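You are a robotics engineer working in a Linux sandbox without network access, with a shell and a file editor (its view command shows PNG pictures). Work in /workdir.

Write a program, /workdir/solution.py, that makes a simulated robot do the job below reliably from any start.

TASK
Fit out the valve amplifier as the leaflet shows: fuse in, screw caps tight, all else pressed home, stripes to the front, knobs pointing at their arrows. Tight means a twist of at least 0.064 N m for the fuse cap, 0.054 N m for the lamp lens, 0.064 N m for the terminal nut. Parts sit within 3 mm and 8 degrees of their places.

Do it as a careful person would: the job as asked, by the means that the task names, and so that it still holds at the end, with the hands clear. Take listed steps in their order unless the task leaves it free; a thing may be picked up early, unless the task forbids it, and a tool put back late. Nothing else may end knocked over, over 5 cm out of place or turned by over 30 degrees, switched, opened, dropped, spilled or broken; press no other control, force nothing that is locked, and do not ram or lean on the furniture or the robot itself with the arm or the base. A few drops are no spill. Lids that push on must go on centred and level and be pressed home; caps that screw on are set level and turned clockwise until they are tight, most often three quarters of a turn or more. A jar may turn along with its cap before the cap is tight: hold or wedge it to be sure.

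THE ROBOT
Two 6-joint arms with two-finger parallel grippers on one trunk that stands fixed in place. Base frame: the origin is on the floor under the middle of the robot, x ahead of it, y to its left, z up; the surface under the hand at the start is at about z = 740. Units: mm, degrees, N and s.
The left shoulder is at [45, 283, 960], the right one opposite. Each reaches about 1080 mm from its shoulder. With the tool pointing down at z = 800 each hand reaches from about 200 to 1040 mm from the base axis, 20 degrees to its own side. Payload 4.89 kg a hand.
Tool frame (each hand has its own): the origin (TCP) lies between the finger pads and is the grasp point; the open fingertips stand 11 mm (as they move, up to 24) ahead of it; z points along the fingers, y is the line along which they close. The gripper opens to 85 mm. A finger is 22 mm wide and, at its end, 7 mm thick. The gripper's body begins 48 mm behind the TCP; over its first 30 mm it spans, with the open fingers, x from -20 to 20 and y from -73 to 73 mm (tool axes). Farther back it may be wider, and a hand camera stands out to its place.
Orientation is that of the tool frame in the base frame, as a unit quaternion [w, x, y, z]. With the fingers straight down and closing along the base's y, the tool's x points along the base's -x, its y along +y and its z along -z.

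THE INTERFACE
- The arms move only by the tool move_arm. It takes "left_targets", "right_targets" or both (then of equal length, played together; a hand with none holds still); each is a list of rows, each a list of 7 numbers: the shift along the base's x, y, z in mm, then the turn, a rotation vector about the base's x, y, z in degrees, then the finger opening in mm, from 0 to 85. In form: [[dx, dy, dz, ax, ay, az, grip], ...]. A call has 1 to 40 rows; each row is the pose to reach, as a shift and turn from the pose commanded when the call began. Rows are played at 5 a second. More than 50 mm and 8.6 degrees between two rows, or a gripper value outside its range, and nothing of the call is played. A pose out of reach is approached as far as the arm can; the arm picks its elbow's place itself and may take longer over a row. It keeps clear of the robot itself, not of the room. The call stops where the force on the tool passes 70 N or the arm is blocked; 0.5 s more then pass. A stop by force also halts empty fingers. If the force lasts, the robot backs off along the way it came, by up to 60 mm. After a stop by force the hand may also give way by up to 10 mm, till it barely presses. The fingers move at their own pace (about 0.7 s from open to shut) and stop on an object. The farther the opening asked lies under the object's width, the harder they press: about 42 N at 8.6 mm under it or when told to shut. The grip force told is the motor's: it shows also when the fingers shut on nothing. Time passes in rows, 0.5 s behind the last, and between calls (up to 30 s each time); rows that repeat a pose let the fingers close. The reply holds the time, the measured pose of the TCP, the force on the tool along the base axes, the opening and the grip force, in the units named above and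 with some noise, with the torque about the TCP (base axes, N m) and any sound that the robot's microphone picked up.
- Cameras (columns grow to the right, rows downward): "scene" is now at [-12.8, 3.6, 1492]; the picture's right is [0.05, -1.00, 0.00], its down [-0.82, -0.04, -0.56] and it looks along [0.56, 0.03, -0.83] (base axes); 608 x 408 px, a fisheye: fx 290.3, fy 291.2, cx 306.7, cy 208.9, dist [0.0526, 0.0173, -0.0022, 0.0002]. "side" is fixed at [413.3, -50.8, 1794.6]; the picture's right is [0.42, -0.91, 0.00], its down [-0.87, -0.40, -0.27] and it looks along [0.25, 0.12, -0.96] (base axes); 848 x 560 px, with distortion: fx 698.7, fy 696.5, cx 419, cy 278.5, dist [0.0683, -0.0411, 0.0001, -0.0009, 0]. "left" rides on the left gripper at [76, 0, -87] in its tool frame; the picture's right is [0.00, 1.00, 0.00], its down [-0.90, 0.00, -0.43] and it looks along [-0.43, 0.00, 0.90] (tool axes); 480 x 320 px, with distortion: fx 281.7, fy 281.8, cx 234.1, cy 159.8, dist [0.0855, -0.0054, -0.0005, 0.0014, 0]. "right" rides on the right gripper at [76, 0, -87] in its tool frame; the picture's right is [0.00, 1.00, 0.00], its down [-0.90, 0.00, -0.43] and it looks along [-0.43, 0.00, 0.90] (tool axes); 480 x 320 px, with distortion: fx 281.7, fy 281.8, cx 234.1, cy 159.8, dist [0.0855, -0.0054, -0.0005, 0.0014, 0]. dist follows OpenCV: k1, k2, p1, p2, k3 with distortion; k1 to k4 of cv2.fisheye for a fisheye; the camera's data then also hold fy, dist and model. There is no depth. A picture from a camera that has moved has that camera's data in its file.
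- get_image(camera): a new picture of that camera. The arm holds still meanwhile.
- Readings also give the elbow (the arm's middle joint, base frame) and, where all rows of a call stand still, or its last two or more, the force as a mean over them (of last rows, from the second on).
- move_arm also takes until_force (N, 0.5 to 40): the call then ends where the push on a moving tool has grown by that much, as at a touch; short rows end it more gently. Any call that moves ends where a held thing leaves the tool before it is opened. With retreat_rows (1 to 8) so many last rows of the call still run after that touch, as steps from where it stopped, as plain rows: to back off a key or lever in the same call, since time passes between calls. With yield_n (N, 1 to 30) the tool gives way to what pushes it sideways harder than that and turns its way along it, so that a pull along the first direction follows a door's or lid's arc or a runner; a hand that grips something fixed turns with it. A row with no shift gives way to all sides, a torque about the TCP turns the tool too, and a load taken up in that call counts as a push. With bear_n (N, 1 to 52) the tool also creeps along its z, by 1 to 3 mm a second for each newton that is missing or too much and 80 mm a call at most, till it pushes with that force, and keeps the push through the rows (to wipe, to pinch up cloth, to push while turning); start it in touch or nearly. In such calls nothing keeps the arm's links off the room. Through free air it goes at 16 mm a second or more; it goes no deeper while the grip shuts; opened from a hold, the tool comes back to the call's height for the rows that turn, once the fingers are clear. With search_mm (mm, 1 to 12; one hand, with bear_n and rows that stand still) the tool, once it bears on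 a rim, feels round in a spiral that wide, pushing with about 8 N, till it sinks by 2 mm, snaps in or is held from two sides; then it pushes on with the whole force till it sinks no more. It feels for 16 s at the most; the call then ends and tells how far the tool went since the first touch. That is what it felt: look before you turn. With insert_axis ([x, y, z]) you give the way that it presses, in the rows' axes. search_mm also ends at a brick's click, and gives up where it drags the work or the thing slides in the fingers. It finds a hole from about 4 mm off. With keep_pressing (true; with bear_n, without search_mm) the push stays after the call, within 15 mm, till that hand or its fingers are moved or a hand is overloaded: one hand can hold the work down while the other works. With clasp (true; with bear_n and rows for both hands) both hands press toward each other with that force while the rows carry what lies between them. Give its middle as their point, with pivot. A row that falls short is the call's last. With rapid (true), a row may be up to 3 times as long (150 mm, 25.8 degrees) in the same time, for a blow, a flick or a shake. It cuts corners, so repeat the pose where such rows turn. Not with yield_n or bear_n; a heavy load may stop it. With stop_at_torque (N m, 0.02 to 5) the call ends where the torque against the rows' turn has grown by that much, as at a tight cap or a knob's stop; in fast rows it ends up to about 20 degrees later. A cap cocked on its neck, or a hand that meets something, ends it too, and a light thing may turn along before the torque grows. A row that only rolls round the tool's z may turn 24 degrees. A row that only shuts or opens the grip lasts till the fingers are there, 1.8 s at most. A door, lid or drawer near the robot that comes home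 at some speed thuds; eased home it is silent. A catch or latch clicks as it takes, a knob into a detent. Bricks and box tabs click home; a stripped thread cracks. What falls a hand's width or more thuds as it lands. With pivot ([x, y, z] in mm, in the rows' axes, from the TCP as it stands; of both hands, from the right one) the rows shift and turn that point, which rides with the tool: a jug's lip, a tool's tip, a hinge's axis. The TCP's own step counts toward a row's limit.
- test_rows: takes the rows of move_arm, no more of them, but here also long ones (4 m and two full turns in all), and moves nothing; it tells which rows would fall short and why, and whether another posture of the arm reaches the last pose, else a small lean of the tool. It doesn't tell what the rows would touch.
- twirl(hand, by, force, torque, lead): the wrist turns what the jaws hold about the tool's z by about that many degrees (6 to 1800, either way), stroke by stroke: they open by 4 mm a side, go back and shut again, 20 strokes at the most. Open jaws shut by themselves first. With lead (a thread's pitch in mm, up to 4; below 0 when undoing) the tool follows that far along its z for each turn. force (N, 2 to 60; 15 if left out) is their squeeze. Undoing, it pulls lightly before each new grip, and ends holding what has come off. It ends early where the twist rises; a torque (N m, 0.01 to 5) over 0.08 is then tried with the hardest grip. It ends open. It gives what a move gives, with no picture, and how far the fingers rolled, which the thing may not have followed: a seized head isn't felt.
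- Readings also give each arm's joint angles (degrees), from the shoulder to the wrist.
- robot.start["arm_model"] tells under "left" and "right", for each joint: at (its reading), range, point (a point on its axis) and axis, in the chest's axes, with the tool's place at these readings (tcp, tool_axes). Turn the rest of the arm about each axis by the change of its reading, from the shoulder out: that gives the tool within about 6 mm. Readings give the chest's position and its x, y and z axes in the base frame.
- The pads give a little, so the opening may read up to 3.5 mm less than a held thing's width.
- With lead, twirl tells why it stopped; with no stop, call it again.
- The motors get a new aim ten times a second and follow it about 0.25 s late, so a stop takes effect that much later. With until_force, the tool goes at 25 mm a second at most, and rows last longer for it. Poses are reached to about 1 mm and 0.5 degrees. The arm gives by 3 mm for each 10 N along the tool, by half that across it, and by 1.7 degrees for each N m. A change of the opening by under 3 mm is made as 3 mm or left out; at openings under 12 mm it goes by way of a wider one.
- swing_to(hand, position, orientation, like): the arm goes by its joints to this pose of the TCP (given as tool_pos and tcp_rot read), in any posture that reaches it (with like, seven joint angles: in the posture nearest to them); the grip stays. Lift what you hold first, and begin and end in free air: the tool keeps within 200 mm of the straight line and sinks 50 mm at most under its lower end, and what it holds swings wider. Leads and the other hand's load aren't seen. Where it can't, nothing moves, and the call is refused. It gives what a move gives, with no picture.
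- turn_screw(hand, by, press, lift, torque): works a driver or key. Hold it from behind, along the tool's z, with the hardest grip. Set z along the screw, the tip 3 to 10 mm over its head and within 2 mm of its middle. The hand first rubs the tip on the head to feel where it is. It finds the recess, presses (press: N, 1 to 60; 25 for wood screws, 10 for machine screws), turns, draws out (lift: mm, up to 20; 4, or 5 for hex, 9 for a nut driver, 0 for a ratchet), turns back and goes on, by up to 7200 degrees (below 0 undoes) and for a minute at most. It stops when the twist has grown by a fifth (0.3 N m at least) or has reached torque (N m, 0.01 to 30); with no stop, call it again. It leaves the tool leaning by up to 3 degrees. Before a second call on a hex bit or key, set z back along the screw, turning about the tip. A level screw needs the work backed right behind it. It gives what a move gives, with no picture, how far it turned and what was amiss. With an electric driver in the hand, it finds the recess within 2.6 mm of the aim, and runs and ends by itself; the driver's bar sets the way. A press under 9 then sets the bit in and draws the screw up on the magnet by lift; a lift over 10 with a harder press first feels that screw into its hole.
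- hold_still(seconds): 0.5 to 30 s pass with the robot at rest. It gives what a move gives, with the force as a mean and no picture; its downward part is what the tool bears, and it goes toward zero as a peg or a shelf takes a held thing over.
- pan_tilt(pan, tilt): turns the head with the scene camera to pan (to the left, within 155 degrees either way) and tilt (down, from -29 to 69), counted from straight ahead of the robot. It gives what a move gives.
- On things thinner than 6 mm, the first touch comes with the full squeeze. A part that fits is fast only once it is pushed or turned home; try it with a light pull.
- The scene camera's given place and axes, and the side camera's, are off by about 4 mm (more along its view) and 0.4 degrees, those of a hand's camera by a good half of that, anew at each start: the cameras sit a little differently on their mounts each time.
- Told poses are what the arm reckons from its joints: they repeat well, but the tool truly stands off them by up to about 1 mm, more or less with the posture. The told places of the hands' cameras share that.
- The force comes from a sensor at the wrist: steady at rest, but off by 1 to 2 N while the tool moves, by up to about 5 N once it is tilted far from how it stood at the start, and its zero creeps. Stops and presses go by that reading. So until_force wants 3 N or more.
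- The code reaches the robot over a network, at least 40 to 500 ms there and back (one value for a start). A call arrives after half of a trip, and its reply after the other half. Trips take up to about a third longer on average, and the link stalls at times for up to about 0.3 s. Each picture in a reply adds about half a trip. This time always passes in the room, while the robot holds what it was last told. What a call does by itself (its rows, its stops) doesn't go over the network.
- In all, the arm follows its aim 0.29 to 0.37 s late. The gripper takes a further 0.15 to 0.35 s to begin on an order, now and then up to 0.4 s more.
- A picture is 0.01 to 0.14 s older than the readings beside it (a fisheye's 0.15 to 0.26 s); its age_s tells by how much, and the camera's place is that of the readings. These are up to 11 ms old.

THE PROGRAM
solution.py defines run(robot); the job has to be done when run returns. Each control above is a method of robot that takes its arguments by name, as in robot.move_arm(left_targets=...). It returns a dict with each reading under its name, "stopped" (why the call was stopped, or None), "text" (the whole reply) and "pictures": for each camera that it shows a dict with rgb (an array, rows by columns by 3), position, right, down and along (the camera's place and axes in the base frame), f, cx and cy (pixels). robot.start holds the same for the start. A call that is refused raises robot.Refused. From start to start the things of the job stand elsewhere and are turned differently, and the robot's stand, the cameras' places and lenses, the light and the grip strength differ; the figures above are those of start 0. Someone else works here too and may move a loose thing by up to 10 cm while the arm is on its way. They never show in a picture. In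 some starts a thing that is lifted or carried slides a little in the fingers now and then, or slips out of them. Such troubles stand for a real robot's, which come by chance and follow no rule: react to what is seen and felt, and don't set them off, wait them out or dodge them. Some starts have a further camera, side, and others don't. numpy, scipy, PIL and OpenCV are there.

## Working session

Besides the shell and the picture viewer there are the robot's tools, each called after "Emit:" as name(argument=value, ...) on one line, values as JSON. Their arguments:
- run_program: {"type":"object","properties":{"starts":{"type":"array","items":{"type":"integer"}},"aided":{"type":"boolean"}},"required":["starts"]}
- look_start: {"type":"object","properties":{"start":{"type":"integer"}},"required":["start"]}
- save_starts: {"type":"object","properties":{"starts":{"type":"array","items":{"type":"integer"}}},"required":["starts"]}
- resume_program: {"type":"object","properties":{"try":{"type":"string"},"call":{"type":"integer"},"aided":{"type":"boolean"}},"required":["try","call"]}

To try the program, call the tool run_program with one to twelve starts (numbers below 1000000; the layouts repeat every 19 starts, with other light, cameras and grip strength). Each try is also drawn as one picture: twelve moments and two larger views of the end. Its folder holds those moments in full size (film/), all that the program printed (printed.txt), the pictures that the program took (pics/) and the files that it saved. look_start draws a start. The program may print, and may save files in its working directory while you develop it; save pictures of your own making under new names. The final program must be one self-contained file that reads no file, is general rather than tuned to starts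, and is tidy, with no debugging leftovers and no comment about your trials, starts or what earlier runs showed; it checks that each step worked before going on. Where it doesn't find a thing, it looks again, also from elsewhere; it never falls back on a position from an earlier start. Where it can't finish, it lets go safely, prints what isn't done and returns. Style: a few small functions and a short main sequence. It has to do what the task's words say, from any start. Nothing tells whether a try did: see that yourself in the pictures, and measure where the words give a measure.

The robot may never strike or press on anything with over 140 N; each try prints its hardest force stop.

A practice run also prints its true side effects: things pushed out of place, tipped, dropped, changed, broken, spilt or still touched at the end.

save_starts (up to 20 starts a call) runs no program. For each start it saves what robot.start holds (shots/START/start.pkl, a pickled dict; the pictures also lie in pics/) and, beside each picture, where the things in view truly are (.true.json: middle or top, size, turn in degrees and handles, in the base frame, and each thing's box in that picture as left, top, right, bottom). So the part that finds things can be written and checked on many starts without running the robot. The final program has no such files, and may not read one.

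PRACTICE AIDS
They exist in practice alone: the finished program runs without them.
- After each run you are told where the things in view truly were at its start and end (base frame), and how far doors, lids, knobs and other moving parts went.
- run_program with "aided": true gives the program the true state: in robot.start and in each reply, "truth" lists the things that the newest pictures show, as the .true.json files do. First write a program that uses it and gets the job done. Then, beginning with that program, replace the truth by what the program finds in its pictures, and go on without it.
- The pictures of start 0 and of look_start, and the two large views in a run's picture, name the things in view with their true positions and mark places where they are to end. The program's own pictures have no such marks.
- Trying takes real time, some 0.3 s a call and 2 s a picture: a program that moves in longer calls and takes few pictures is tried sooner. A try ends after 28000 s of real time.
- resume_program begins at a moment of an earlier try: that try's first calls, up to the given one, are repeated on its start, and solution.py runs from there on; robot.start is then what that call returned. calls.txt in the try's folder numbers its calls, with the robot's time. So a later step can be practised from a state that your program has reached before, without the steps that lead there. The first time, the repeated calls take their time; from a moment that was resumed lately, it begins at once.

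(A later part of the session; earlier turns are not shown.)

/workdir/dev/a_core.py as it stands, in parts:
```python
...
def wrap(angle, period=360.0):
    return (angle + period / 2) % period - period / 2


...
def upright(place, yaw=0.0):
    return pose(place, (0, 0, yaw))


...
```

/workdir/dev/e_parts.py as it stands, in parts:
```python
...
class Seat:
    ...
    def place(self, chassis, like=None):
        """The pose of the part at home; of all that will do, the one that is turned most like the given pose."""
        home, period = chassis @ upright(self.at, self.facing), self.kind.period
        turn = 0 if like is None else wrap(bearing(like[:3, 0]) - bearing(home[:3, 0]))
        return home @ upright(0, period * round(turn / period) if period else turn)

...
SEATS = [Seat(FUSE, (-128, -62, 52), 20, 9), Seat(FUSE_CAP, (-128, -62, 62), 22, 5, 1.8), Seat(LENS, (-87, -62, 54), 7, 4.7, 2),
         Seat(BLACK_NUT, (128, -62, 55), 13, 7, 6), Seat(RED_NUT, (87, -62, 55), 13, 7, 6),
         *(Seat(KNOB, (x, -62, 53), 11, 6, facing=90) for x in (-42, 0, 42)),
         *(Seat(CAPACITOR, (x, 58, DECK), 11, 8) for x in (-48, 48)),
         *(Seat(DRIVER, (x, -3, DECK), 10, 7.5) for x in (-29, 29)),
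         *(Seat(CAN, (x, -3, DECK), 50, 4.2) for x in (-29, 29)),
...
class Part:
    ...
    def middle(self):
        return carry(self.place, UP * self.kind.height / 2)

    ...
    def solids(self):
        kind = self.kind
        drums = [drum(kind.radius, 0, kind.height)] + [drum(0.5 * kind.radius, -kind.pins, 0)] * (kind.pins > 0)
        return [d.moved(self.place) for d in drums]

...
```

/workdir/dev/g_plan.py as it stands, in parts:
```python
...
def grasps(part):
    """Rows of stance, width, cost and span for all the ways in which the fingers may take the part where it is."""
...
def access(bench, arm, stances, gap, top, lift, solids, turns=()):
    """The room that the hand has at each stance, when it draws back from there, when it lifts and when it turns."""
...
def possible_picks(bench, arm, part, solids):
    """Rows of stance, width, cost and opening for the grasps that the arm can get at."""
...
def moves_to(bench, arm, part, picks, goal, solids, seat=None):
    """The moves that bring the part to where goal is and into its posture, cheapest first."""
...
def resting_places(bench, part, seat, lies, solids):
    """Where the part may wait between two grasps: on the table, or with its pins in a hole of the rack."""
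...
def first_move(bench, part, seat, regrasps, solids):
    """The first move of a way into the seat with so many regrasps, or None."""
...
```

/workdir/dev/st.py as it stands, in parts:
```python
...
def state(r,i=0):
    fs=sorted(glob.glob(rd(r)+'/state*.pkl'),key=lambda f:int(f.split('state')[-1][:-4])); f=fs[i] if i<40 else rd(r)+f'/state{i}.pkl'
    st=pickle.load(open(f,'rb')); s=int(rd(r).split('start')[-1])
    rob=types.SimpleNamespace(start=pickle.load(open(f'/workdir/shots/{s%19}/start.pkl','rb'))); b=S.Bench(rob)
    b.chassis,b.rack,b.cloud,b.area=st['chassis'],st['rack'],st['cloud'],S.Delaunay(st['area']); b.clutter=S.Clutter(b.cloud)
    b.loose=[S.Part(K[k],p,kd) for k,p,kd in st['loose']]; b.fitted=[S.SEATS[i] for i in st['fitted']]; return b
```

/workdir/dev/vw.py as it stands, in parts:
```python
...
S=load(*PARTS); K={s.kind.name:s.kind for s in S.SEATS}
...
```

Emit:
run_program(starts=[76,91,94,69,60,58,63,65,67,71,73,78], aided=true)

```text
start 76: the program ran to its end; ended at 2119 s after 865 calls; force stops 0; side effects: none; picture: runs/028_start76/film.png
truly, at the start (base frame, mm): amplifier chassis middle [644.0, 51.0, 793.0], turned -106.0 degrees; cartridge fuse middle [595.0, 334.0, 760.0], turned 90.0 degrees; output valve middle [805.0, 266.0, 807.0], turned 90.0 degrees; output valve middle [805.0, 334.0, 807.0], turned 90.0 degrees; rectifier valve middle [735.0, 266.0, 796.0], turned 90.0 degrees; driver valve middle [595.0, 266.0, 780.0], turned 90.0 degrees; driver valve middle [665.0, 266.0, 780.0], turned 90.0 degrees; filter capacitor middle [807.0, 73.0, 754.0], turned 50.0 degrees; filter capacitor middle [506.0, 273.0, 754.0], turned 125.0 degrees; screening can middle [923.0, -148.0, 755.0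], turned 147.0 degrees; screening can middle [606.0, -193.0, 755.0], turned -46.0 degrees; pointer knob middle [803.0, -140.0, 748.0], turned 160.0 degrees; pointer knob middle [691.0, -284.0, 748.0], turned -111.0 degrees; pointer knob middle [804.0, -208.0, 748.0], turned -62.0 degrees; fuse cap middle [751.0, -163.0, 753.0], turned -111.0 degrees; lamp lens middle [831.0, -46.0, 749.0], turned 180.0 degrees
truly, at the end (base frame, mm): amplifier chassis middle [644.0, 51.0, 793.0], turned -106.0 degrees; cartridge fuse middle [620.0, 191.0, 808.0], turned 28.0 degrees; output valve middle [617.0, -33.0, 837.0], turned 74.0 degrees; output valve middle [666.0, 136.0, 837.0], turned 74.0 degrees; rectifier valve middle [700.0, 34.0, 826.0], turned 74.0 degrees; driver valve middle [649.0, 80.0, 810.0], turned 74.0 degrees; driver valve middle [633.0, 24.0, 810.0], turned 74.0 degrees; filter capacitor middle [686.0, -11.0, 812.0], turned 74.0 degrees; filter capacitor middle [713.0, 81.0, 812.0], turned 74.0 degrees; screening can middle [633.0, 24.0, 819.0], turned -80.0 degrees; screening can middle [649.0, 80.0, 819.0], turned 76.0 degrees; pointer knob middle [585.0, 68.0, 801.0], turned -106.0 degrees; pointer knob middle [596.0, 109.0, 801.0], turned -106.0 degrees; pointer knob middle [573.0, 28.0, 801.0], turned -106.0 degrees; fuse cap middle [620.0, 191.0, 815.0], turned -111.0 degrees; lamp lens middle [609.0, 152.0, 803.0], turned 31.0 degrees
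The amplifier is fitted out.

start 91: the program ran to its end; ended at 2360 s after 941 calls; force stops 0; side effects: none; picture: runs/028_start91/film.png
truly, at the start (base frame, mm): amplifier chassis middle [618.0, -34.0, 793.0], turned -2.0 degrees; cartridge fuse middle [495.0, 234.0, 760.0], turned 90.0 degrees; output valve middle [705.0, 166.0, 807.0], turned 90.0 degrees; output valve middle [705.0, 234.0, 807.0], turned 90.0 degrees; rectifier valve middle [635.0, 166.0, 796.0], turned 90.0 degrees; driver valve middle [495.0, 166.0, 780.0], turned 90.0 degrees; driver valve middle [565.0, 166.0, 780.0], turned 90.0 degrees; filter capacitor middle [687.0, 100.0, 754.0], turned -120.0 degrees; filter capacitor middle [436.0, 177.0, 754.0], turned 175.0 degrees; screening can middle [588.0, -174.0, 755.0], turned -4.0 degrees; screening can middle [540.0, -420.0, 755.0], turned -3.0 degrees; pointer knob middle [723.0, -187.0, 748.0], turned -153.0 degrees; pointer knob middle [747.0, -250.0, 748.0], turned -23.0 degrees; pointer knob middle [577.0, -225.0, 748.0], turned -99.0 degrees; fuse cap middle [510.0, -318.0, 749.0], turned -160.0 degrees; lamp lens middle [621.0, -315.0, 749.0], turned -96.0 degrees
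truly, at the end (base frame, mm): amplifier chassis middle [618.0, -34.0, 793.0], turned -2.0 degrees; cartridge fuse middle [487.0, -91.0, 808.0], turned 163.0 degrees; output valve middle [706.0, -41.0, 837.0], turned 178.0 degrees; output valve middle [530.0, -34.0, 837.0], turned 178.0 degrees; rectifier valve middle [621.0, 24.0, 826.0], turned 178.0 degrees; driver valve middle [589.0, -36.0, 810.0], turned 88.0 degrees; driver valve middle [647.0, -38.0, 810.0], turned 88.0 degrees; filter capacitor middle [668.0, 22.0, 812.0], turned 178.0 degrees; filter capacitor middle [572.0, 26.0, 812.0], turned 178.0 degrees; screening can middle [647.0, -38.0, 819.0], turned 158.0 degrees; screening can middle [589.0, -36.0, 819.0], turned 178.0 degrees; pointer knob middle [615.0, -96.0, 801.0], turned 0.0 degrees; pointer knob middle [657.0, -98.0, 801.0], turned -2.0 degrees; pointer knob middle [574.0, -94.0, 801.0], turned -1.0 degrees; fuse cap middle [488.0, -91.0, 815.0], turned 129.0 degrees; lamp lens middle [529.0, -93.0, 803.0], turned -52.0 degrees
The amplifier is fitted out.

start 94: the program ran to its end; ended at 2344 s after 1033 calls; force stops 0; side effects: none; picture: runs/028_start94/film.png
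truly, at the start (base frame, mm): amplifier chassis middle [744.0, 53.0, 793.0], turned 8.0 degrees; cartridge fuse middle [645.0, 284.0, 760.0], turned 90.0 degrees; output valve middle [855.0, 216.0, 807.0], turned 90.0 degrees; output valve middle [855.0, 284.0, 807.0], turned 90.0 degrees; rectifier valve middle [785.0, 216.0, 796.0], turned 90.0 degrees; driver valve middle [645.0, 216.0, 780.0], turned 90.0 degrees; driver valve middle [715.0, 216.0, 780.0], turned 90.0 degrees; filter capacitor middle [785.0, 284.0, 781.0], turned 90.0 degrees; filter capacitor middle [561.0, 218.0, 754.0], turned 99.0 degrees; screening can middle [654.0, -173.0, 755.0], turned 68.0 degrees; screening can middle [785.0, -130.0, 755.0], turned -107.0 degrees; pointer knob middle [905.0, -224.0, 748.0], turned -88.0 degrees; pointer knob middle [776.0, -247.0, 748.0], turned -73.0 degrees; pointer knob middle [702.0, -243.0, 748.0], turned -77.0 degrees; fuse cap middle [801.0, -191.0, 753.0], turned -65.0 degrees; lamp lens middle [863.0, -187.0, 749.0], turned -88.0 degrees
truly, at the end (base frame, mm): amplifier chassis middle [744.0, 53.0, 793.0], turned 8.0 degrees; cartridge fuse middle [626.0, -26.0, 808.0], turned -37.0 degrees; output valve middle [657.0, 37.0, 837.0], turned -172.0 degrees; output valve middle [832.0, 62.0, 837.0], turned -172.0 degrees; rectifier valve middle [736.0, 110.0, 826.0], turned -172.0 degrees; driver valve middle [716.0, 46.0, 810.0], turned -172.0 degrees; driver valve middle [773.0, 54.0, 810.0], turned 8.0 degrees; filter capacitor middle [688.0, 104.0, 812.0], turned -172.0 degrees; filter capacitor middle [783.0, 117.0, 812.0], turned -172.0 degrees; screening can middle [716.0, 46.0, 819.0], turned -85.0 degrees; screening can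 middle [773.0, 54.0, 819.0], turned -141.0 degrees; pointer knob middle [794.0, -3.0, 801.0], turned 7.0 degrees; pointer knob middle [753.0, -8.0, 801.0], turned 8.0 degrees; pointer knob middle [711.0, -14.0, 801.0], turned 8.0 degrees; fuse cap middle [626.0, -26.0, 815.0], turned -53.0 degrees; lamp lens middle [666.0, -21.0, 803.0], turned 14.0 degrees
Looking again: the fingers did not close on the screening can.
Looking again: the fingers met something on their way to the screening can.
Looking again: the fingers met something on their way to the screening can.
The amplifier is fitted out.

start 69: the program ran to its end; ended at 2336 s after 955 calls; force stops 0; side effects: none; picture: runs/028_start69/film.png
truly, at the start (base frame, mm): amplifier chassis middle [685.0, 72.0, 793.0], turned -91.0 degrees; cartridge fuse middle [545.0, 334.0, 760.0], turned 90.0 degrees; output valve middle [755.0, 266.0, 807.0], turned 90.0 degrees; output valve middle [755.0, 334.0, 807.0], turned 90.0 degrees; rectifier valve middle [685.0, 266.0, 796.0], turned 90.0 degrees; driver valve middle [545.0, 266.0, 780.0], turned 90.0 degrees; driver valve middle [615.0, 266.0, 780.0], turned 90.0 degrees; filter capacitor middle [521.0, 16.0, 754.0], turned 82.0 degrees; filter capacitor middle [456.0, 139.0, 753.0], turned 97.0 degrees; screening can middle [525.0, -93.0, 755.0], turned -99.0 degrees; screening can middle [764.0, -154.0, 755.0], turned -36.0 degrees; pointer knob middle [559.0, -179.0, 748.0], turned -82.0 degrees; pointer knob middle [695.0, -201.0, 748.0], turned -86.0 degrees; pointer knob middle [630.0, -189.0, 748.0], turned 25.0 degrees; fuse cap middle [690.0, -241.0, 753.0], turned -84.0 degrees; lamp lens middle [563.0, -292.0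, 749.0], turned -81.0 degrees
truly, at the end (base frame, mm): amplifier chassis middle [685.0, 72.0, 793.0], turned -91.0 degrees; cartridge fuse middle [626.0, 201.0, 808.0], turned 39.0 degrees; output valve middle [680.0, -16.0, 837.0], turned 89.0 degrees; output valve middle [684.0, 160.0, 837.0], turned 89.0 degrees; rectifier valve middle [743.0, 71.0, 826.0], turned 89.0 degrees; driver valve middle [683.0, 101.0, 810.0], turned 89.0 degrees; driver valve middle [682.0, 43.0, 810.0], turned 179.0 degrees; filter capacitor middle [742.0, 23.0, 812.0], turned 89.0 degrees; filter capacitor middle [744.0, 119.0, 812.0], turned 89.0 degrees; screening can middle [682.0, 101.0, 819.0], turned -90.0 degrees; screening can middle [681.0, 43.0, 819.0], turned -4.0 degrees; pointer knob middle [624.0, 115.0, 801.0], turned -91.0 degrees; pointer knob middle [622.0, 31.0, 801.0], turned -90.0 degrees; pointer knob middle [623.0, 73.0, 801.0], turned -91.0 degrees; fuse cap middle [625.0, 201.0, 815.0], turned -37.0 degrees; lamp lens middle [624.0, 160.0, 803.0], turned -3.0 degrees
Looking again: the knob is not where it was seen.
The amplifier is fitted out.

start 60: the program ran to its end; ended at 1730 s after 754 calls; force stops 0; side effects: none; picture: runs/028_start60/film.png
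truly, at the start (base frame, mm): amplifier chassis middle [640.0, 95.0, 793.0], turned -90.0 degrees; cartridge fuse middle [462.0, 373.0, 760.0], turned 91.0 degrees; output valve middle [673.0, 308.0, 807.0], turned 91.0 degrees; output valve middle [672.0, 376.0, 807.0], turned 91.0 degrees; rectifier valve middle [603.0, 307.0, 796.0], turned 91.0 degrees; driver valve middle [463.0, 305.0, 780.0], turned 91.0 degrees; driver valve middle [533.0, 306.0, 780.0], turned 91.0 degrees; filter capacitor middle [494.0, 216.0, 754.0], turned -177.0 degrees; filter capacitor middle [827.0, 356.0, 754.0], turned -41.0 degrees; screening can middle [415.0, -157.0, 755.0], turned -67.0 degrees; screening can middle [518.0, -256.0, 755.0], turned 153.0 degrees; pointer knob middle [664.0, -114.0, 748.0], turned -102.0 degrees; pointer knob middle [766.0, -187.0, 748.0], turned -118.0 degrees; pointer knob middle [681.0, -159.0, 748.0], turned -71.0 degrees; fuse cap middle [608.0, -113.0, 749.0], turned -124.0 degrees; lamp lens middle [494.0, -67.0, 749.0], turned -86.0 degrees
truly, at the end (base frame, mm): amplifier chassis middle [640.0, 95.0, 793.0], turned -90.0 degrees; cartridge fuse middle [578.0, 223.0, 808.0], turned 45.0 degrees; output valve middle [673.0, 307.0, 807.0], turned 91.0 degrees; output valve middle [672.0, 375.0, 807.0], turned 91.0 degrees; rectifier valve middle [603.0, 306.0, 796.0], turned 91.0 degrees; driver valve middle [463.0, 304.0, 780.0], turned 91.0 degrees; driver valve middle [533.0, 305.0, 780.0], turned 91.0 degrees; filter capacitor middle [698.0, 143.0, 812.0], turned 90.0 degrees; filter capacitor middle [827.0, 356.0, 754.0], turned -41.0 degrees; screening can middle [415.0, -157.0, 755.0], turned -67.0 degrees; screening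 can middle [518.0, -256.0, 755.0], turned 153.0 degrees; pointer knob middle [578.0, 137.0, 801.0], turned -91.0 degrees; pointer knob middle [578.0, 53.0, 801.0], turned -90.0 degrees; pointer knob middle [578.0, 95.0, 801.0], turned -91.0 degrees; fuse cap middle [578.0, 223.0, 815.0], turned 77.0 degrees; lamp lens middle [578.0, 182.0, 803.0], turned -83.0 degrees
Looking again: no free way for the left arm.
Looking again: no free way for the left arm.
Looking again: no free way for the left arm.
Looking again: no free way for the left arm.
dev stop

start 58: the program ran to its end; ended at 2632 s after 1009 calls; force stops 0; side effects: none; picture: runs/028_start58/film.png
truly, at the start (base frame, mm): amplifier chassis middle [640.0, 45.0, 793.0], turned -90.0 degrees; cartridge fuse middle [495.0, 334.0, 760.0], turned 90.0 degrees; output valve middle [705.0, 266.0, 807.0], turned 90.0 degrees; output valve middle [705.0, 334.0, 807.0], turned 90.0 degrees; rectifier valve middle [635.0, 266.0, 796.0], turned 90.0 degrees; driver valve middle [495.0, 266.0, 780.0], turned 90.0 degrees; driver valve middle [565.0, 266.0, 780.0], turned 90.0 degrees; filter capacitor middle [819.0, 307.0, 754.0], turned 13.0 degrees; filter capacitor middle [498.0, 192.0, 754.0], turned 126.0 degrees; screening can middle [431.0, -351.0, 755.0], turned 48.0 degrees; screening can middle [480.0, -144.0, 755.0], turned -162.0 degrees; pointer knob middle [720.0, -194.0, 748.0], turned 161.0 degrees; pointer knob middle [538.0, -236.0, 748.0], turned 64.0 degrees; pointer knob middle [473.0, -61.0, 748.0], turned -59.0 degrees; fuse cap middle [687.0, -150.0, 749.0], turned -180.0 degrees; lamp lens middle [457.0, 87.0, 749.0], turned -166.0 degrees
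truly, at the end (base frame, mm): amplifier chassis middle [640.0, 45.0, 793.0], turned -90.0 degrees; cartridge fuse middle [578.0, 173.0, 808.0], turned 60.0 degrees; output valve middle [637.0, -43.0, 837.0], turned 90.0 degrees; output valve middle [637.0, 133.0, 837.0], turned 90.0 degrees; rectifier valve middle [698.0, 45.0, 826.0], turned 90.0 degrees; driver valve middle [637.0, 74.0, 810.0], turned 0.0 degrees; driver valve middle [637.0, 16.0, 810.0], turned 0.0 degrees; filter capacitor middle [698.0, -3.0, 812.0], turned 90.0 degrees; filter capacitor middle [698.0, 93.0, 812.0], turned 90.0 degrees; screening can middle [637.0, 74.0, 819.0], turned -63.0 degrees; screening can middle [637.0, 16.0, 819.0], turned -93.0 degrees; pointer knob middle [578.0, 3.0, 801.0], turned -90.0 degrees; pointer knob middle [578.0, 45.0, 801.0], turned -92.0 degrees; pointer knob middle [578.0, 87.0, 801.0], turned -91.0 degrees; fuse cap middle [578.0, 173.0, 815.0], turned -68.0 degrees; lamp lens middle [578.0, 132.0, 803.0], turned -133.0 degrees
Looking again: the fingers met something on their way to the fuse cap.
Looking again: no fuse cap is to be seen.
The amplifier is fitted out.

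start 63: the program ran to its end; ended at 2198 s after 861 calls; force stops 0; side effects: none; picture: runs/028_start63/film.png
truly, at the start (base frame, mm): amplifier chassis middle [765.0, -103.0, 793.0], turned -172.0 degrees; cartridge fuse middle [631.0, 180.0, 760.0], turned 90.0 degrees; output valve middle [842.0, 114.0, 807.0], turned 90.0 degrees; output valve middle [841.0, 182.0, 807.0], turned 90.0 degrees; rectifier valve middle [772.0, 113.0, 796.0], turned 90.0 degrees; driver valve middle [632.0, 112.0, 780.0], turned 90.0 degrees; driver valve middle [702.0, 113.0, 780.0], turned 90.0 degrees; filter capacitor middle [974.0, 192.0, 754.0], turned 94.0 degrees; filter capacitor middle [562.0, -31.0, 754.0], turned 36.0 degrees; screening can middle [588.0, -263.0, 755.0], turned -39.0 degrees; screening can middle [853.0, -328.0, 755.0], turned 77.0 degrees; pointer knob middle [692.0, -247.0, 748.0], turned -61.0 degrees; pointer knob middle [927.0, -353.0, 748.0], turned -67.0 degrees; pointer knob middle [787.0, -354.0, 748.0], turned -60.0 degrees; fuse cap middle [747.0, -449.0, 749.0], turned 84.0 degrees; lamp lens middle [575.0, -348.0, 749.0], turned 44.0 degrees
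truly, at the end (base frame, mm): amplifier chassis middle [765.0, -103.0, 793.0], turned -172.0 degrees; cartridge fuse middle [884.0, -24.0, 808.0], turned 97.0 degrees; output valve middle [678.0, -112.0, 837.0], turned 8.0 degrees; output valve middle [852.0, -88.0, 837.0], turned 8.0 degrees; rectifier valve middle [773.0, -160.0, 826.0], turned 8.0 degrees; driver valve middle [793.0, -96.0, 810.0], turned 8.0 degrees; driver valve middle [736.0, -104.0, 810.0], turned 8.0 degrees; filter capacitor middle [726.0, -167.0, 812.0], turned 8.0 degrees; filter capacitor middle [821.0, -154.0, 812.0], turned 8.0 degrees; screening can middle [793.0, -96.0, 819.0], turned -38.0 degrees; screening can middle [736.0, -104.0, 819.0], turned -111.0 degrees; pointer knob middle [798.0, -36.0, 801.0], turned -172.0 degrees; pointer knob middle [715.0, -47.0, 801.0], turned -171.0 degrees; pointer knob middle [756.0, -42.0, 801.0], turned -172.0 degrees; fuse cap middle [883.0, -24.0, 815.0], turned 71.0 degrees; lamp lens middle [843.0, -29.0, 803.0], turned -156.0 degrees
The amplifier is fitted out.

start 65: the program ran to its end; ended at 1569 s after 578 calls; force stops 0; side effects: none; picture: runs/028_start65/film.png
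truly, at the start (base frame, mm): amplifier chassis middle [645.0, 0.0, 793.0], turned -159.0 degrees; cartridge fuse middle [545.0, 284.0, 760.0], turned 90.0 degrees; output valve middle [755.0, 216.0, 807.0], turned 90.0 degrees; output valve middle [755.0, 284.0, 807.0], turned 90.0 degrees; rectifier valve middle [685.0, 216.0, 796.0], turned 90.0 degrees; driver valve middle [545.0, 216.0, 780.0], turned 90.0 degrees; driver valve middle [615.0, 216.0, 780.0], turned 90.0 degrees; filter capacitor middle [549.0, 165.0, 754.0], turned -100.0 degrees; filter capacitor middle [624.0, 170.0, 753.0], turned -90.0 degrees; screening can middle [530.0, -252.0, 755.0], turned 18.0 degrees; screening can middle [788.0, -246.0, 755.0], turned -117.0 degrees; pointer knob middle [780.0, -172.0, 748.0], turned 147.0 degrees; pointer knob middle [733.0, -170.0, 748.0], turned -93.0 degrees; pointer knob middle [714.0, -255.0, 748.0], turned -97.0 degrees; fuse cap middle [591.0, -212.0, 753.0], turned -103.0 degrees; lamp lens middle [551.0, -193.0, 749.0], turned -21.0 degrees
truly, at the end (base frame, mm): amplifier chassis middle [645.0, 0.0, 793.0], turned -159.0 degrees; cartridge fuse middle [742.0, 104.0, 808.0], turned 171.0 degrees; output valve middle [755.0, 216.0, 807.0], turned 90.0 degrees; output valve middle [755.0, 284.0, 807.0], turned 90.0 degrees; rectifier valve middle [685.0, 216.0, 796.0], turned 90.0 degrees; driver valve middle [545.0, 216.0, 780.0], turned 90.0 degrees; driver valve middle [615.0, 216.0, 780.0], turned 90.0 degrees; filter capacitor middle [549.0, 165.0, 754.0], turned -100.0 degrees; filter capacitor middle [624.0, 170.0, 753.0], turned -90.0 degrees; screening can middle [530.0, -252.0, 755.0], turned 18.0 degrees; screening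 can middle [788.0, -246.0, 755.0], turned -117.0 degrees; pointer knob middle [780.0, -172.0, 748.0], turned 147.0 degrees; pointer knob middle [733.0, -170.0, 748.0], turned -93.0 degrees; pointer knob middle [662.0, 73.0, 801.0], turned -162.0 degrees; fuse cap middle [742.0, 104.0, 815.0], turned -34.0 degrees; lamp lens middle [704.0, 89.0, 803.0], turned 32.0 degrees
Looking again: the knob cannot be brought to its seat.
Looking again: the knob cannot be brought to its seat.
Looking again: the knob cannot be brought to its seat.
Looking again: the knob cannot be brought to its seat.
dev stop

start 67: the program ran to its end; ended at 2249 s after 918 calls; force stops 0; side effects: none; picture: runs/028_start67/film.png
truly, at the start (base frame, mm): amplifier chassis middle [640.0, -55.0, 793.0], turned -90.0 degrees; cartridge fuse middle [495.0, 234.0, 760.0], turned 90.0 degrees; output valve middle [705.0, 166.0, 807.0], turned 90.0 degrees; output valve middle [705.0, 234.0, 807.0], turned 90.0 degrees; rectifier valve middle [635.0, 166.0, 796.0], turned 90.0 degrees; driver valve middle [495.0, 166.0, 780.0], turned 90.0 degrees; driver valve middle [565.0, 166.0, 780.0], turned 90.0 degrees; filter capacitor middle [459.0, -7.0, 754.0], turned -151.0 degrees; filter capacitor middle [490.0, 71.0, 754.0], turned -44.0 degrees; screening can middle [457.0, -132.0, 755.0], turned -174.0 degrees; screening can middle [495.0, -249.0, 755.0], turned -139.0 degrees; pointer knob middle [713.0, -277.0, 748.0], turned -84.0 degrees; pointer knob middle [667.0, -287.0, 748.0], turned -93.0 degrees; pointer knob middle [556.0, -254.0, 748.0], turned -88.0 degrees; fuse cap middle [498.0, -374.0, 749.0], turned 80.0 degrees; lamp lens middle [766.0,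 -165.0, 749.0], turned -67.0 degrees
truly, at the end (base frame, mm): amplifier chassis middle [640.0, -55.0, 793.0], turned -90.0 degrees; cartridge fuse middle [577.0, 73.0, 808.0], turned -164.0 degrees; output valve middle [637.0, -143.0, 837.0], turned 90.0 degrees; output valve middle [637.0, 33.0, 837.0], turned 90.0 degrees; rectifier valve middle [698.0, -55.0, 826.0], turned 90.0 degrees; driver valve middle [637.0, -26.0, 810.0], turned 0.0 degrees; driver valve middle [637.0, -84.0, 810.0], turned 90.0 degrees; filter capacitor middle [698.0, -7.0, 812.0], turned 90.0 degrees; filter capacitor middle [698.0, -103.0, 812.0], turned 90.0 degrees; screening can middle [637.0, -26.0, 819.0], turned -179.0 degrees; screening can middle [637.0, -84.0, 819.0], turned 165.0 degrees; pointer knob middle [578.0, -97.0, 801.0], turned -89.0 degrees; pointer knob middle [578.0, -55.0, 801.0], turned -90.0 degrees; pointer knob middle [578.0, -13.0, 801.0], turned -90.0 degrees; fuse cap middle [578.0, 73.0, 815.0], turned -132.0 degrees; lamp lens middle [578.0, 32.0, 803.0], turned 7.0 degrees
Looking again: the lamp lens is not where it was seen.
The amplifier is fitted out.

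start 71: the program ran to its end; ended at 2126 s after 842 calls; force stops 0; side effects: none; picture: runs/028_start71/film.png
truly, at the start (base frame, mm): amplifier chassis middle [711.0, 57.0, 793.0], turned 99.0 degrees; cartridge fuse middle [545.0, 334.0, 760.0], turned 90.0 degrees; output valve middle [755.0, 266.0, 807.0], turned 90.0 degrees; output valve middle [755.0, 334.0, 807.0], turned 90.0 degrees; rectifier valve middle [685.0, 266.0, 796.0], turned 90.0 degrees; driver valve middle [545.0, 266.0, 780.0], turned 90.0 degrees; driver valve middle [615.0, 266.0, 780.0], turned 90.0 degrees; filter capacitor middle [479.0, 98.0, 754.0], turned 22.0 degrees; filter capacitor middle [491.0, 233.0, 754.0], turned 24.0 degrees; screening can middle [618.0, -324.0, 755.0], turned -136.0 degrees; screening can middle [523.0, -133.0, 755.0], turned -123.0 degrees; pointer knob middle [809.0, -150.0, 748.0], turned -101.0 degrees; pointer knob middle [672.0, -196.0, 748.0], turned 175.0 degrees; pointer knob middle [676.0, -138.0, 748.0], turned -85.0 degrees; fuse cap middle [499.0, -227.0, 753.0], turned -63.0 degrees; lamp lens middle [526.0, -19.0, 749.0], turned -78.0 degrees
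truly, at the end (base frame, mm): amplifier chassis middle [711.0, 57.0, 793.0], turned 99.0 degrees; cartridge fuse middle [793.0, -59.0, 808.0], turned 54.0 degrees; output valve middle [728.0, -29.0, 837.0], turned -81.0 degrees; output valve middle [700.0, 144.0, 837.0], turned -81.0 degrees; rectifier valve middle [654.0, 48.0, 826.0], turned -81.0 degrees; driver valve middle [719.0, 29.0, 810.0], turned -81.0 degrees; driver valve middle [709.0, 86.0, 810.0], turned 9.0 degrees; filter capacitor middle [662.0, 0.0, 812.0], turned -81.0 degrees; filter capacitor middle [646.0, 95.0, 812.0], turned -81.0 degrees; screening can middle [709.0, 86.0, 819.0], turned 136.0 degrees; screening can middle [719.0, 29.0, 819.0], turned 9.0 degrees; pointer knob middle [765.0, 108.0, 801.0], turned 99.0 degrees; pointer knob middle [779.0, 25.0, 801.0], turned 101.0 degrees; pointer knob middle [772.0, 67.0, 801.0], turned 99.0 degrees; fuse cap middle [793.0, -59.0, 815.0], turned -36.0 degrees; lamp lens middle [786.0, -19.0, 803.0], turned -5.0 degrees
The amplifier is fitted out.

start 73: the program ran to its end; ended at 2328 s after 947 calls; force stops 0; side effects: none; picture: runs/028_start73/film.png
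truly, at the start (base frame, mm): amplifier chassis middle [777.0, 58.0, 793.0], turned 96.0 degrees; cartridge fuse middle [595.0, 334.0, 760.0], turned 90.0 degrees; output valve middle [805.0, 266.0, 807.0], turned 90.0 degrees; output valve middle [805.0, 334.0, 807.0], turned 90.0 degrees; rectifier valve middle [735.0, 266.0, 796.0], turned 90.0 degrees; driver valve middle [595.0, 266.0, 780.0], turned 90.0 degrees; driver valve middle [665.0, 266.0, 780.0], turned 90.0 degrees; filter capacitor middle [573.0, 4.0, 754.0], turned 27.0 degrees; filter capacitor middle [933.0, 330.0, 754.0], turned -141.0 degrees; screening can middle [591.0, -238.0, 755.0], turned -54.0 degrees; screening can middle [920.0, -228.0, 755.0], turned -4.0 degrees; pointer knob middle [728.0, -186.0, 748.0], turned -73.0 degrees; pointer knob middle [842.0, -238.0, 748.0], turned -80.0 degrees; pointer knob middle [560.0, -144.0, 748.0], turned -57.0 degrees; fuse cap middle [738.0, -130.0, 753.0], turned -121.0 degrees; lamp lens middle [632.0, 83.0, 749.0], turned 122.0 degrees
truly, at the end (base frame, mm): amplifier chassis middle [777.0, 58.0, 793.0], turned 96.0 degrees; cartridge fuse middle [851.0, -63.0, 808.0], turned 5.0 degrees; output valve middle [788.0, -29.0, 837.0], turned -84.0 degrees; output valve middle [771.0, 146.0, 837.0], turned -84.0 degrees; rectifier valve middle [720.0, 52.0, 826.0], turned -84.0 degrees; driver valve middle [783.0, 29.0, 810.0], turned 6.0 degrees; driver valve middle [777.0, 87.0, 810.0], turned -174.0 degrees; filter capacitor middle [724.0, 5.0, 812.0], turned -84.0 degrees; filter capacitor middle [715.0, 100.0, 812.0], turned -84.0 degrees; screening can middle [783.0, 29.0, 819.0], turned 94.0 degrees; screening can middle [777.0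, 87.0, 819.0], turned -111.0 degrees; pointer knob middle [839.0, 64.0, 801.0], turned 95.0 degrees; pointer knob middle [835.0, 106.0, 801.0], turned 96.0 degrees; pointer knob middle [843.0, 22.0, 801.0], turned 95.0 degrees; fuse cap middle [851.0, -63.0, 815.0], turned -58.0 degrees; lamp lens middle [847.0, -23.0, 803.0], turned 132.0 degrees
Looking again: the fuse cap is not where it was seen.
The amplifier is fitted out.

start 78: the program ran to its end; ended at 2171 s after 847 calls; force stops 0; side effects: none; picture: runs/028_start78/film.png
truly, at the start (base frame, mm): amplifier chassis middle [690.0, -105.0, 793.0], turned -90.0 degrees; cartridge fuse middle [545.0, 184.0, 760.0], turned 90.0 degrees; output valve middle [755.0, 116.0, 807.0], turned 90.0 degrees; output valve middle [755.0, 184.0, 807.0], turned 90.0 degrees; rectifier valve middle [685.0, 116.0, 796.0], turned 90.0 degrees; driver valve middle [545.0, 116.0, 780.0], turned 90.0 degrees; driver valve middle [615.0, 116.0, 780.0], turned 90.0 degrees; filter capacitor middle [924.0, 172.0, 754.0], turned 172.0 degrees; filter capacitor middle [517.0, 37.0, 754.0], turned -111.0 degrees; screening can middle [810.0, -188.0, 755.0], turned -127.0 degrees; screening can middle [529.0, -293.0, 755.0], turned -131.0 degrees; pointer knob middle [672.0, -302.0, 748.0], turned 53.0 degrees; pointer knob middle [685.0, -353.0, 748.0], turned -122.0 degrees; pointer knob middle [609.0, -314.0, 748.0], turned -92.0 degrees; fuse cap middle [640.0, -421.0, 753.0], turned -61.0 degrees; lamp lens middle [527.0, -61.0, 749.0], turned -36.0 degrees
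truly, at the end (base frame, mm): amplifier chassis middle [690.0, -105.0, 793.0], turned -90.0 degrees; cartridge fuse middle [628.0, 23.0, 808.0], turned 135.0 degrees; output valve middle [687.0, -16.0, 837.0], turned 90.0 degrees; output valve middle [687.0, -193.0, 837.0], turned 90.0 degrees; rectifier valve middle [748.0, -105.0, 826.0], turned 90.0 degrees; driver valve middle [687.0, -76.0, 810.0], turned 0.0 degrees; driver valve middle [687.0, -134.0, 810.0], turned -180.0 degrees; filter capacitor middle [748.0, -153.0, 812.0], turned 90.0 degrees; filter capacitor middle [748.0, -57.0, 812.0], turned 90.0 degrees; screening can middle [687.0, -134.0, 819.0], turned -124.0 degrees; screening can middle [687.0, -76.0, 819.0], turned -135.0 degrees; pointer knob middle [628.0, -105.0, 801.0], turned -91.0 degrees; pointer knob middle [628.0, -147.0, 801.0], turned -89.0 degrees; pointer knob middle [628.0, -63.0, 801.0], turned -89.0 degrees; fuse cap middle [628.0, 23.0, 815.0], turned -57.0 degrees; lamp lens middle [628.0, -18.0, 803.0], turned -94.0 degrees
The amplifier is fitted out.
```

```bash
cd /workdir/dev; cat ctx.sh; ./ctx.sh 028 60 14 230 | head -60; echo ------; ./ctx.sh 028 65 25 230 | head -70
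```

```text
#!/bin/bash
# ctx.sh run start [before]
f=/workdir/runs/$(printf %03d $1)_start$2/log.txt
grep -v "merit\|end_shade" $f | cut -c1-${4:-230} | grep -B${3:-14} -A1 "TROUBLE"
------./ctx.sh: line 3: printf: 028: invalid octal number
grep: /workdir/runs/002_start60/log.txt: No such file or directory
./ctx.sh: line 3: printf: 028: invalid octal number
grep: /workdir/runs/002_start65/log.txt: No such file or directory
```

```bash
cd /workdir/dev; cat st.py vw.py t40.py
```

```text
from vw import *
def state(r,i=0):
    fs=sorted(glob.glob(rd(r)+'/state*.pkl'),key=lambda f:int(f.split('state')[-1][:-4])); f=fs[i] if i<40 else rd(r)+f'/state{i}.pkl'
    st=pickle.load(open(f,'rb')); s=int(rd(r).split('start')[-1])
    rob=types.SimpleNamespace(start=pickle.load(open(f'/workdir/shots/{s%19}/start.pkl','rb'))); b=S.Bench(rob)
    b.chassis,b.rack,b.cloud,b.area=st['chassis'],st['rack'],st['cloud'],S.Delaunay(st['area']); b.clutter=S.Clutter(b.cloud)
    b.loose=[S.Part(K[k],p,kd) for k,p,kd in st['loose']]; b.fitted=[S.SEATS[i] for i in st['fitted']]; return b
from dv import *
PARTS=('a_core','b_solid','c_things','d_arm','e_parts','f_bench','g_plan','h_skills','i_main')
S=load(*PARTS); K={s.kind.name:s.kind for s in S.SEATS}
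def rd(r): return r if '/' in r else glob.glob(f'/workdir/runs/{r.split(":")[0].zfill(3)}_start{r.split(":")[1]}')[0]
def metas(r):
    f=open(rd(r)+'/views.pkl','rb'); out={}
    while True:
        try: m=pickle.load(f); m['dir']=rd(r); out[m['n']]=m
        except EOFError: break
    if 'pic' in m: return out
    fs=[(f[:-5],json.load(open(f))) for f in sorted(glob.glob(rd(r)+'/pics/*_[lr]*t.json'),key=lambda f:int(os.path.basename(f).split('_')[0]))]; i=0
    for m in out.values():
        e=(m['tool']@S.MOUNT)[:3,3]; j=i
        while j<len(fs) and np.linalg.norm(e-fs[j][1]['position'])>1.5: j+=1
        if j<len(fs): m['file']=fs[j][0]; i=j+1
    return out
def view(m):
    if 'pic' in m: p=dict(m['pic']); p['rgb']=cv2.imdecode(p['jpg'],1)
    else: b=m['file']; p=json.load(open(b+'.json')); p['rgb']=cv2.imread(b+'.png')[...,::-1]
    v=S.View(p,types.SimpleNamespace(mount=m['mount'],tool=m['tool'],gap=m['gap'],side=m['side'])); v.name=f"{m['dir'].split('start')[1]}:{m['n']}"; return v
def parts(m): return [S.Part(K[k],p) for k,p in m['loose']+([m['load']] if m['load'] else [])]
def focus(m,v):
    if m['load']: return S.Part(K[m['load'][0]],m['load'][1])
    return min(parts(m),key=lambda p:np.linalg.norm(v.project(p.middle)-(240,140)))
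def tile(m,over=True,size=300,sc=3,part=None):
    v=view(m); p=part or focus(m,v)
    return draw(S,v,[(lambda e:S.lathe_outline(p.kind.profile,e),p.place)] if over else [],sc,crop=(p.middle,size) if size else None)
if __name__=='__main__':
    M=metas(sys.argv[1]); o=dict(a.split('=') for a in sys.argv[2:] if '=' in a); ns=[int(a) for a in sys.argv[2:] if '=' not in a]
    mont([tile(M[min(k for k in M if k>=n)],int(o.get('over',1)),int(o.get('size',300)),float(o.get('sc',3))) for n in ns],int(o.get('cols',4)))
from st import *
import time
def plan(B):
    o=[]
    for seat in S.SEATS:
        if seat in B.fitted: continue
        tag=seat.kind.name.split()[-1][:3]+':'
        cands=[p for p in B.loose if p.kind is seat.kind]
        if not cands: o.append(tag+'NONE'); continue
        p=min(cands,key=lambda p:(p.lies,p.middle[0]))
        if FLIP and p.lies: p.place=p.flipped()
        for it in range(4):
            for d in range(3):
                mv=S.first_move(B,p,seat,d,B.solids(p))
                if mv: break
            if not mv: tag+=f'FAIL{p.middle[:2].round()}'; break
            if d or mv.cost>18.5 or abs(mv.pick[4])>0: tag+=f"{mv.arm.side[0]}{d}({mv.pick[4]:.0f},c{mv.cost:.0f}{',ax' if mv.width>45 else ''}{',sk' if p.lies and abs(S.wrap(mv.pick[3]-S.bearing(p.place[:3,2]),90))>5 else ''})"
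            B.active=mv.arm
            if d==0: break
            p.keyed=p.keyed and not p.lies; p.place=mv.target
            if not p.lies and p.kind.mark and not p.keyed: p.place=p.place@S.pose(turn=(0,0,np.random.choice([90,-90]))); p.keyed=True
        B.loose.remove(p); B.fitted.append(seat)
        if tag[-1]!=':': o.append(tag)
    return o
if __name__=='__main__':
  for r in sys.argv[1:]:
    for FLIP in (0,1):
        T=time.time(); print(r,*plan(state(r,0)),f'{time.time()-T:.0f}s',flush=True)
```

```bash
cd /workdir/dev; ./ctx.sh 28 60 12 230 | head -30; echo ------; ./ctx.sh 28 65 30 230 | head -40
```

```text
 536   1414    mark_in -> 0.01 -108.9
 540   1421   install 
 544   1426    refit_chassis -> [-0.1 -0.   0.1] 0.1 q0.85 n73 err [-0.2 -0.3] HELD capacitor [697.7 142.6 838.6] S180 q0.64 | err [-0.3 -0.4  0.6] dyaw -0 tilt 0 gap 26.9
 544   1426    mark_in -> 0.00 -180.0
 546   1430    sink -> 5.2 F9 [ 698.1  142.2  843.9 -105.2    0.2] [1.3, 0.0, 0.7]
 547   1434    heard snap
 547   1434    sink -> -0.1 F18 [ 698.1  142.1  838.6 -105.2    0.2] [1.3, 0.4, 0.9]
 549   1437   press 
 552   1444    sink -> -0.1 F25 [ 698.8  141.9  868.  -104.7   -0.2] [0.6, -0.5, 3.3]
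 553   1445   is_home -> True capacitor [697.9 142.6 811.8] S180 q0.64 | err [ -0.1  -0.4 -26.2] dyaw -0 tilt 0
 553   1445  fill =========== 9 capacitor real 1087 cpu 55
 553   1445   find_bottom 
 558   1454  TROUBLE no free way for the left arm ['run', 'fill_all', 'fill', 'find_bottom', 'look_at', 'look_from', 'travel', 'route']
 558   1454  last reply: taken
 558   1454  let_go 
 559   1456  survey 
 618   1525  survey -> chassis [639.7  94.6] -90.0 rack [568.  339.5] 0.9 cloud 57490 capacitor 831,359L 0.47*0.63; can 518,-256L 0.53*0.55; can 415,-157L 0.49*0.53
 618   1525  fill =========== 9 capacitor real 1140 cpu 63
 618   1525   find_bottom 
 625   1547  TROUBLE no free way for the left arm ['run', 'fill_all', 'fill', 'find_bottom', 'look_at', 'look_from', 'travel', 'route']
 625   1547  last reply: t: 1546.7 left_tool_pos: [280.1, 640.4, 1080.5] left_tcp_rot: [-0.003, -0.175, 0.985, 0.0] left_contact_force: [0.9, 0.0, 1.4] left_moment: [0.02, 0.14, -0.04] left_finger_gap: 85.3 left_grip_force: 0.1 le
 625   1547  let_go 
 626   1548  survey 
 683   1616  survey -> chassis [639.7  94.7] -90.0 rack [567.9 339.6] 0.9 cloud 57490 can 518,-256L 0.53*0.57; capacitor 831,359L 0.46*0.63; can 415,-157L 0.49*0.50
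 683   1616  fill =========== 9 capacitor real 1200 cpu 72
 683   1616   find_bottom 
 689   1638  TROUBLE no free way for the left arm ['run', 'fill_all', 'fill', 'find_bottom', 'look_at', 'look_from', 'travel', 'route']
 689   1638  last reply: t: 1638.1 left_tool_pos: [280.5, 639.6, 1080.4] left_tcp_rot: [0.002, -0.174, 0.985, 0.001] left_contact_force: [1.0, 0.5, 1.0] left_moment: [-0.07, 0.14, -0.05] left_finger_gap: 85.3 left_grip_force: 0.1 
 689   1638  let_go 
 690   1640  survey 
------
 356   1171    twirl [-0.4, 0.9, -0.3] 90.0 2  [541.8, 27.3, 823.8] 15.6
 358   1183    twirl [-0.2, 0.9, -0.4] 90.0 2  [541.8, 27.4, 823.3] 15.6
 360   1195    twirl [-0.3, 0.9, -0.1] 90.0 2  [541.7, 27.4, 823.2] 15.6
 362   1211    twirl [-0.6, 0.7, -0.1] 7.0 2 the twist at the wrist rose to the torque asked for [541.7, 27.6, 823.4] 92.7
 364   1225    twirl [-0.2, 1.0, -0.5] 0.0 2 the twist at the wrist rose to the torque asked for [541.8, 27.7, 823.6] 100.5
 366   1228   press 
 369   1234    sink -> -0.1 F4 [542.   27.6 835.2  75.2  -0.1] [-0.4, 0.7, 0.7]
 370   1235   is_home -> True red nut [541.8  27.3 803.4] S111 q0.68
 370   1235  fill =========== 5 knob real 966 cpu 42
 370   1235   find_mark 
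 376   1249    refit -> knob [ 714.4 -255.9  748. ] S0 q0.55 | err [ 0.4 -0.9  0. ] dyaw 7 tilt 0 n51
 376   1249    mark_in -> 1.08 -4.5
 376   1249   take_hold right [ 715.  -259.2  769.3  100.5    8. ] w22 o36 c14.5 to [662.5  72.9 793.4]
 384   1268    refit -> knob [ 714.2 -254.9  748. ] S-4 q0.49 | err [0.2 0.1 0. ] dyaw 3 tilt 0 n63
 384   1268    mark_in -> 0.71 -0.1
 388   1274   install 
 392   1281    refit_chassis -> [ 0.   0.9 -0.1] -0.1 q0.84 n92 err [0.1 0.9] HELD knob [663.3  72.9 828.3] S-69 q0.63 | err [ 1.3  0.9 -0.7] dyaw 3 tilt 1 gap 22.8
 394   1286    sink -> 2.5 F5 [660.3  71.7 825.3  35.6   7.8] [1.5, 0.5, -0.9]
 395   1290    heard snap
 395   1290    sink -> -1.1 F18 [660.2  71.8 821.7  35.6   8.2] [1.7, -0.1, 0.1]
 397   1293   press 
 400   1300    sink -> 0.5 F25 [662.5  72.7 833.8  30.1   0.3] [-0.4, -0.5, 2.3]
 401   1301   find_mark 
 404   1307    refit -> knob [662.8  73.9 801.3] S-69 q0.71 | err [0.8 0.9 0.3] dyaw 3 tilt 0 n57
 404   1307    mark_in -> 1.31 -2.2
 404   1307   is_home -> True knob [662.8  73.9 801.3] S-72 q0.63 | err [0.8 0.9 0.3] dyaw 0 tilt 0
 404   1307  fill =========== 6 knob real 1006 cpu 43
 404   1307   find_mark 
 408   1312    refit -> knob [ 733.5 -170.3  748. ] S0 q0.70 | err [ 0.5 -0.3  0. ] dyaw 3 tilt 0 n63
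 408   1312    mark_in -> 1.14 -4.7
 408   1312  TROUBLE the knob cannot be brought to its seat ['run', 'fill_all', 'fill', 'advance']
 408   1312  last reply: taken
 408   1312  let_go 
 409   1314  survey 
 459   1383  survey -> chassis [645.3   0.3] -159.2 rack [650.2 249.9] -0.0 cloud 54061 knob 781,-173 0.61*0.56; knob 733,-171 0.57*0.58; capacitor 554,165L 0.46*0.53; can 532,-252L 0.44*0.53; capacitor 619,171L 0.48*0.46; can 789
 459   1383  fill =========== 6 knob real 1054 cpu 51
 459   1383   find_mark 
 463   1396    refit -> knob [ 734.1 -170.5  748. ] S0 q0.69 | err [ 1.1 -0.5  0. ] dyaw 3 tilt 0 n63
 463   1396    mark_in -> 1.15 -3.9
 463   1396  TROUBLE the knob cannot be brought to its seat ['run', 'fill_all', 'fill', 'advance']
```

```bash
cd /workdir/dev; cat > t41.py <<'E'
from st import *
B=state('28:65',6)
print([(p.kind.name,p.middle.round()) for p in B.loose if p.kind.name in('knob','screening can')])
seat=S.SEATS[6]
for p in [p for p in B.loose if p.kind is S.KNOB]:
    p.place=p.place@S.upright(0,-4.7 if p.middle[0]<750 else 237); p.keyed=True
    sol=B.solids(p)
    for arm in B.arms:
        picks=S.possible_picks(B,arm,p,sol)
        print(p.middle,arm.side,len(picks), sorted(set(S.wrap(picks[:,3]).round())))
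        if len(picks): print('  direct',[(m.pick.round(),round(m.cost)) for m in S.moves_to(B,arm,p,picks,S.Part(p.kind,seat.place(B.chassis)),sol,seat)])
    print('rests',[r.middle.round() for r in S.resting_places(B,p,seat,False,sol)])
    for d in range(3): print(d,S.first_move(B,p,seat,d,sol))
# puts
p=[p for p in B.loose if p.kind is S.KNOB][0]
for arm in B.arms:
  out=[]
  for lean in (0,8,-8,20,-20):
    g=S.Part(S.KNOB,seat.place(B.chassis)); rows=S.grasps(g); rows=rows[rows[:,4]==lean]
    room=S.access(B,arm,rows[:,:5],31,g.top,seat.hover,B.solids(p))
    print(arm.side,lean,[(int(S.wrap(h)),round(r,1)) for h,r in zip(rows[:,3],room) if r>-3])
E
python t41.py
```

```text
[('knob', array([ 781., -173.,  748.])), ('knob', array([ 733., -171.,  748.])), ('screening can', array([ 532., -252.,  755.])), ('screening can', array([ 789., -247.,  755.]))]
[ 781.24 -172.75  748.  ] left 0 []
[ 781.24 -172.75  748.  ] right 0 []
rests [array([ 630., -200.,  748.]), array([ 780., -110.,  748.]), array([ 690., -260.,  748.]), array([ 510., -185.,  748.]), array([795., 145., 748.]), array([540., 100., 748.])]
0 None
1 None
2 None
[ 733.21 -170.66  748.  ] left 0 []
[ 733.21 -170.66  748.  ] right 0 []
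rests [array([ 630., -200.,  748.]), array([ 780., -110.,  748.]), array([ 690., -260.,  748.]), array([ 510., -185.,  748.]), array([540., 100., 748.]), array([795., 145., 748.])]
0 None
1 None
2 None
left 0 [(-54, np.float64(1.5)), (-24, np.float64(7.6)), (5, np.float64(7.6)), (35, np.float64(7.6)), (65, np.float64(7.6)), (95, np.float64(1.5)), (125, np.float64(1.5)), (-174, np.float64(7.6)), (-144, np.float64(7.6)), (-114, np.float64(7.6)), (-84, np.float64(1.5))]
left 8 [(-54, np.float64(2.8)), (-24, np.float64(8.1)), (5, np.float64(8.1)), (35, np.float64(8.1)), (65, np.float64(8.1)), (95, np.float64(2.8)), (125, np.float64(1.1)), (-174, np.float64(8.1)), (-144, np.float64(8.1)), (-114, np.float64(7.1)), (-84, np.float64(1.1))]
left -8 [(-54, np.float64(1.1)), (-24, np.float64(7.1)), (5, np.float64(8.1)), (35, np.float64(8.1)), (65, np.float64(7.1)), (95, np.float64(1.1)), (125, np.float64(2.8)), (-174, np.float64(8.1)), (-144, np.float64(8.1)), (-114, np.float64(8.1)), (-84, np.float64(2.8))]
left 20 [(-54, np.float64(5.1)), (-24, np.float64(8.6)), (5, np.float64(8.6)), (35, np.float64(8.6)), (65, np.float64(8.6)), (95, np.float64(5.1)), (125, np.float64(0.9)), (-174, np.float64(8.6)), (-144, np.float64(8.6)), (-114, np.float64(4.9)), (-84, np.float64(0.9))]
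left -20 [(-54, np.float64(0.9)), (-24, np.float64(4.9)), (5, np.float64(8.6)), (35, np.float64(8.6)), (65, np.float64(4.9)), (95, np.float64(0.9)), (125, np.float64(5.1)), (-174, np.float64(8.6)), (-144, np.float64(8.6)), (-114, np.float64(8.6)), (-84, np.float64(5.1))]
right 0 [(-54, np.float64(1.5)), (-24, np.float64(7.6)), (5, np.float64(7.6)), (35, np.float64(7.6)), (65, np.float64(7.6)), (95, np.float64(1.5)), (125, np.float64(1.5)), (155, np.float64(7.6)), (-174, np.float64(7.6)), (-114, np.float64(7.6)), (-84, np.float64(1.5))]
right 8 [(-54, np.float64(2.8)), (-24, np.float64(8.1)), (5, np.float64(8.1)), (35, np.float64(8.1)), (65, np.float64(8.1)), (95, np.float64(2.8)), (125, np.float64(1.1)), (155, np.float64(7.1)), (-174, np.float64(8.1)), (-114, np.float64(7.1)), (-84, np.float64(1.1))]
right -8 [(-54, np.float64(1.1)), (-24, np.float64(7.1)), (5, np.float64(8.1)), (35, np.float64(8.1)), (65, np.float64(7.1)), (95, np.float64(1.1)), (125, np.float64(2.8)), (155, np.float64(8.1)), (-174, np.float64(8.1)), (-114, np.float64(8.1)), (-84, np.float64(2.8))]
right 20 [(-54, np.float64(5.1)), (-24, np.float64(8.6)), (5, np.float64(8.6)), (35, np.float64(8.6)), (65, np.float64(8.6)), (95, np.float64(5.1)), (125, np.float64(0.9)), (155, np.float64(4.9)), (-174, np.float64(-2.4)), (-114, np.float64(4.9)), (-84, np.float64(0.9))]
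right -20 [(-54, np.float64(0.9)), (-24, np.float64(4.9)), (5, np.float64(-2.4)), (35, np.float64(6.7)), (65, np.float64(4.9)), (95, np.float64(0.9)), (125, np.float64(5.1)), (155, np.float64(8.6)), (-174, np.float64(8.6)), (-114, np.float64(8.6)), (-84, np.float64(5.1))]
```

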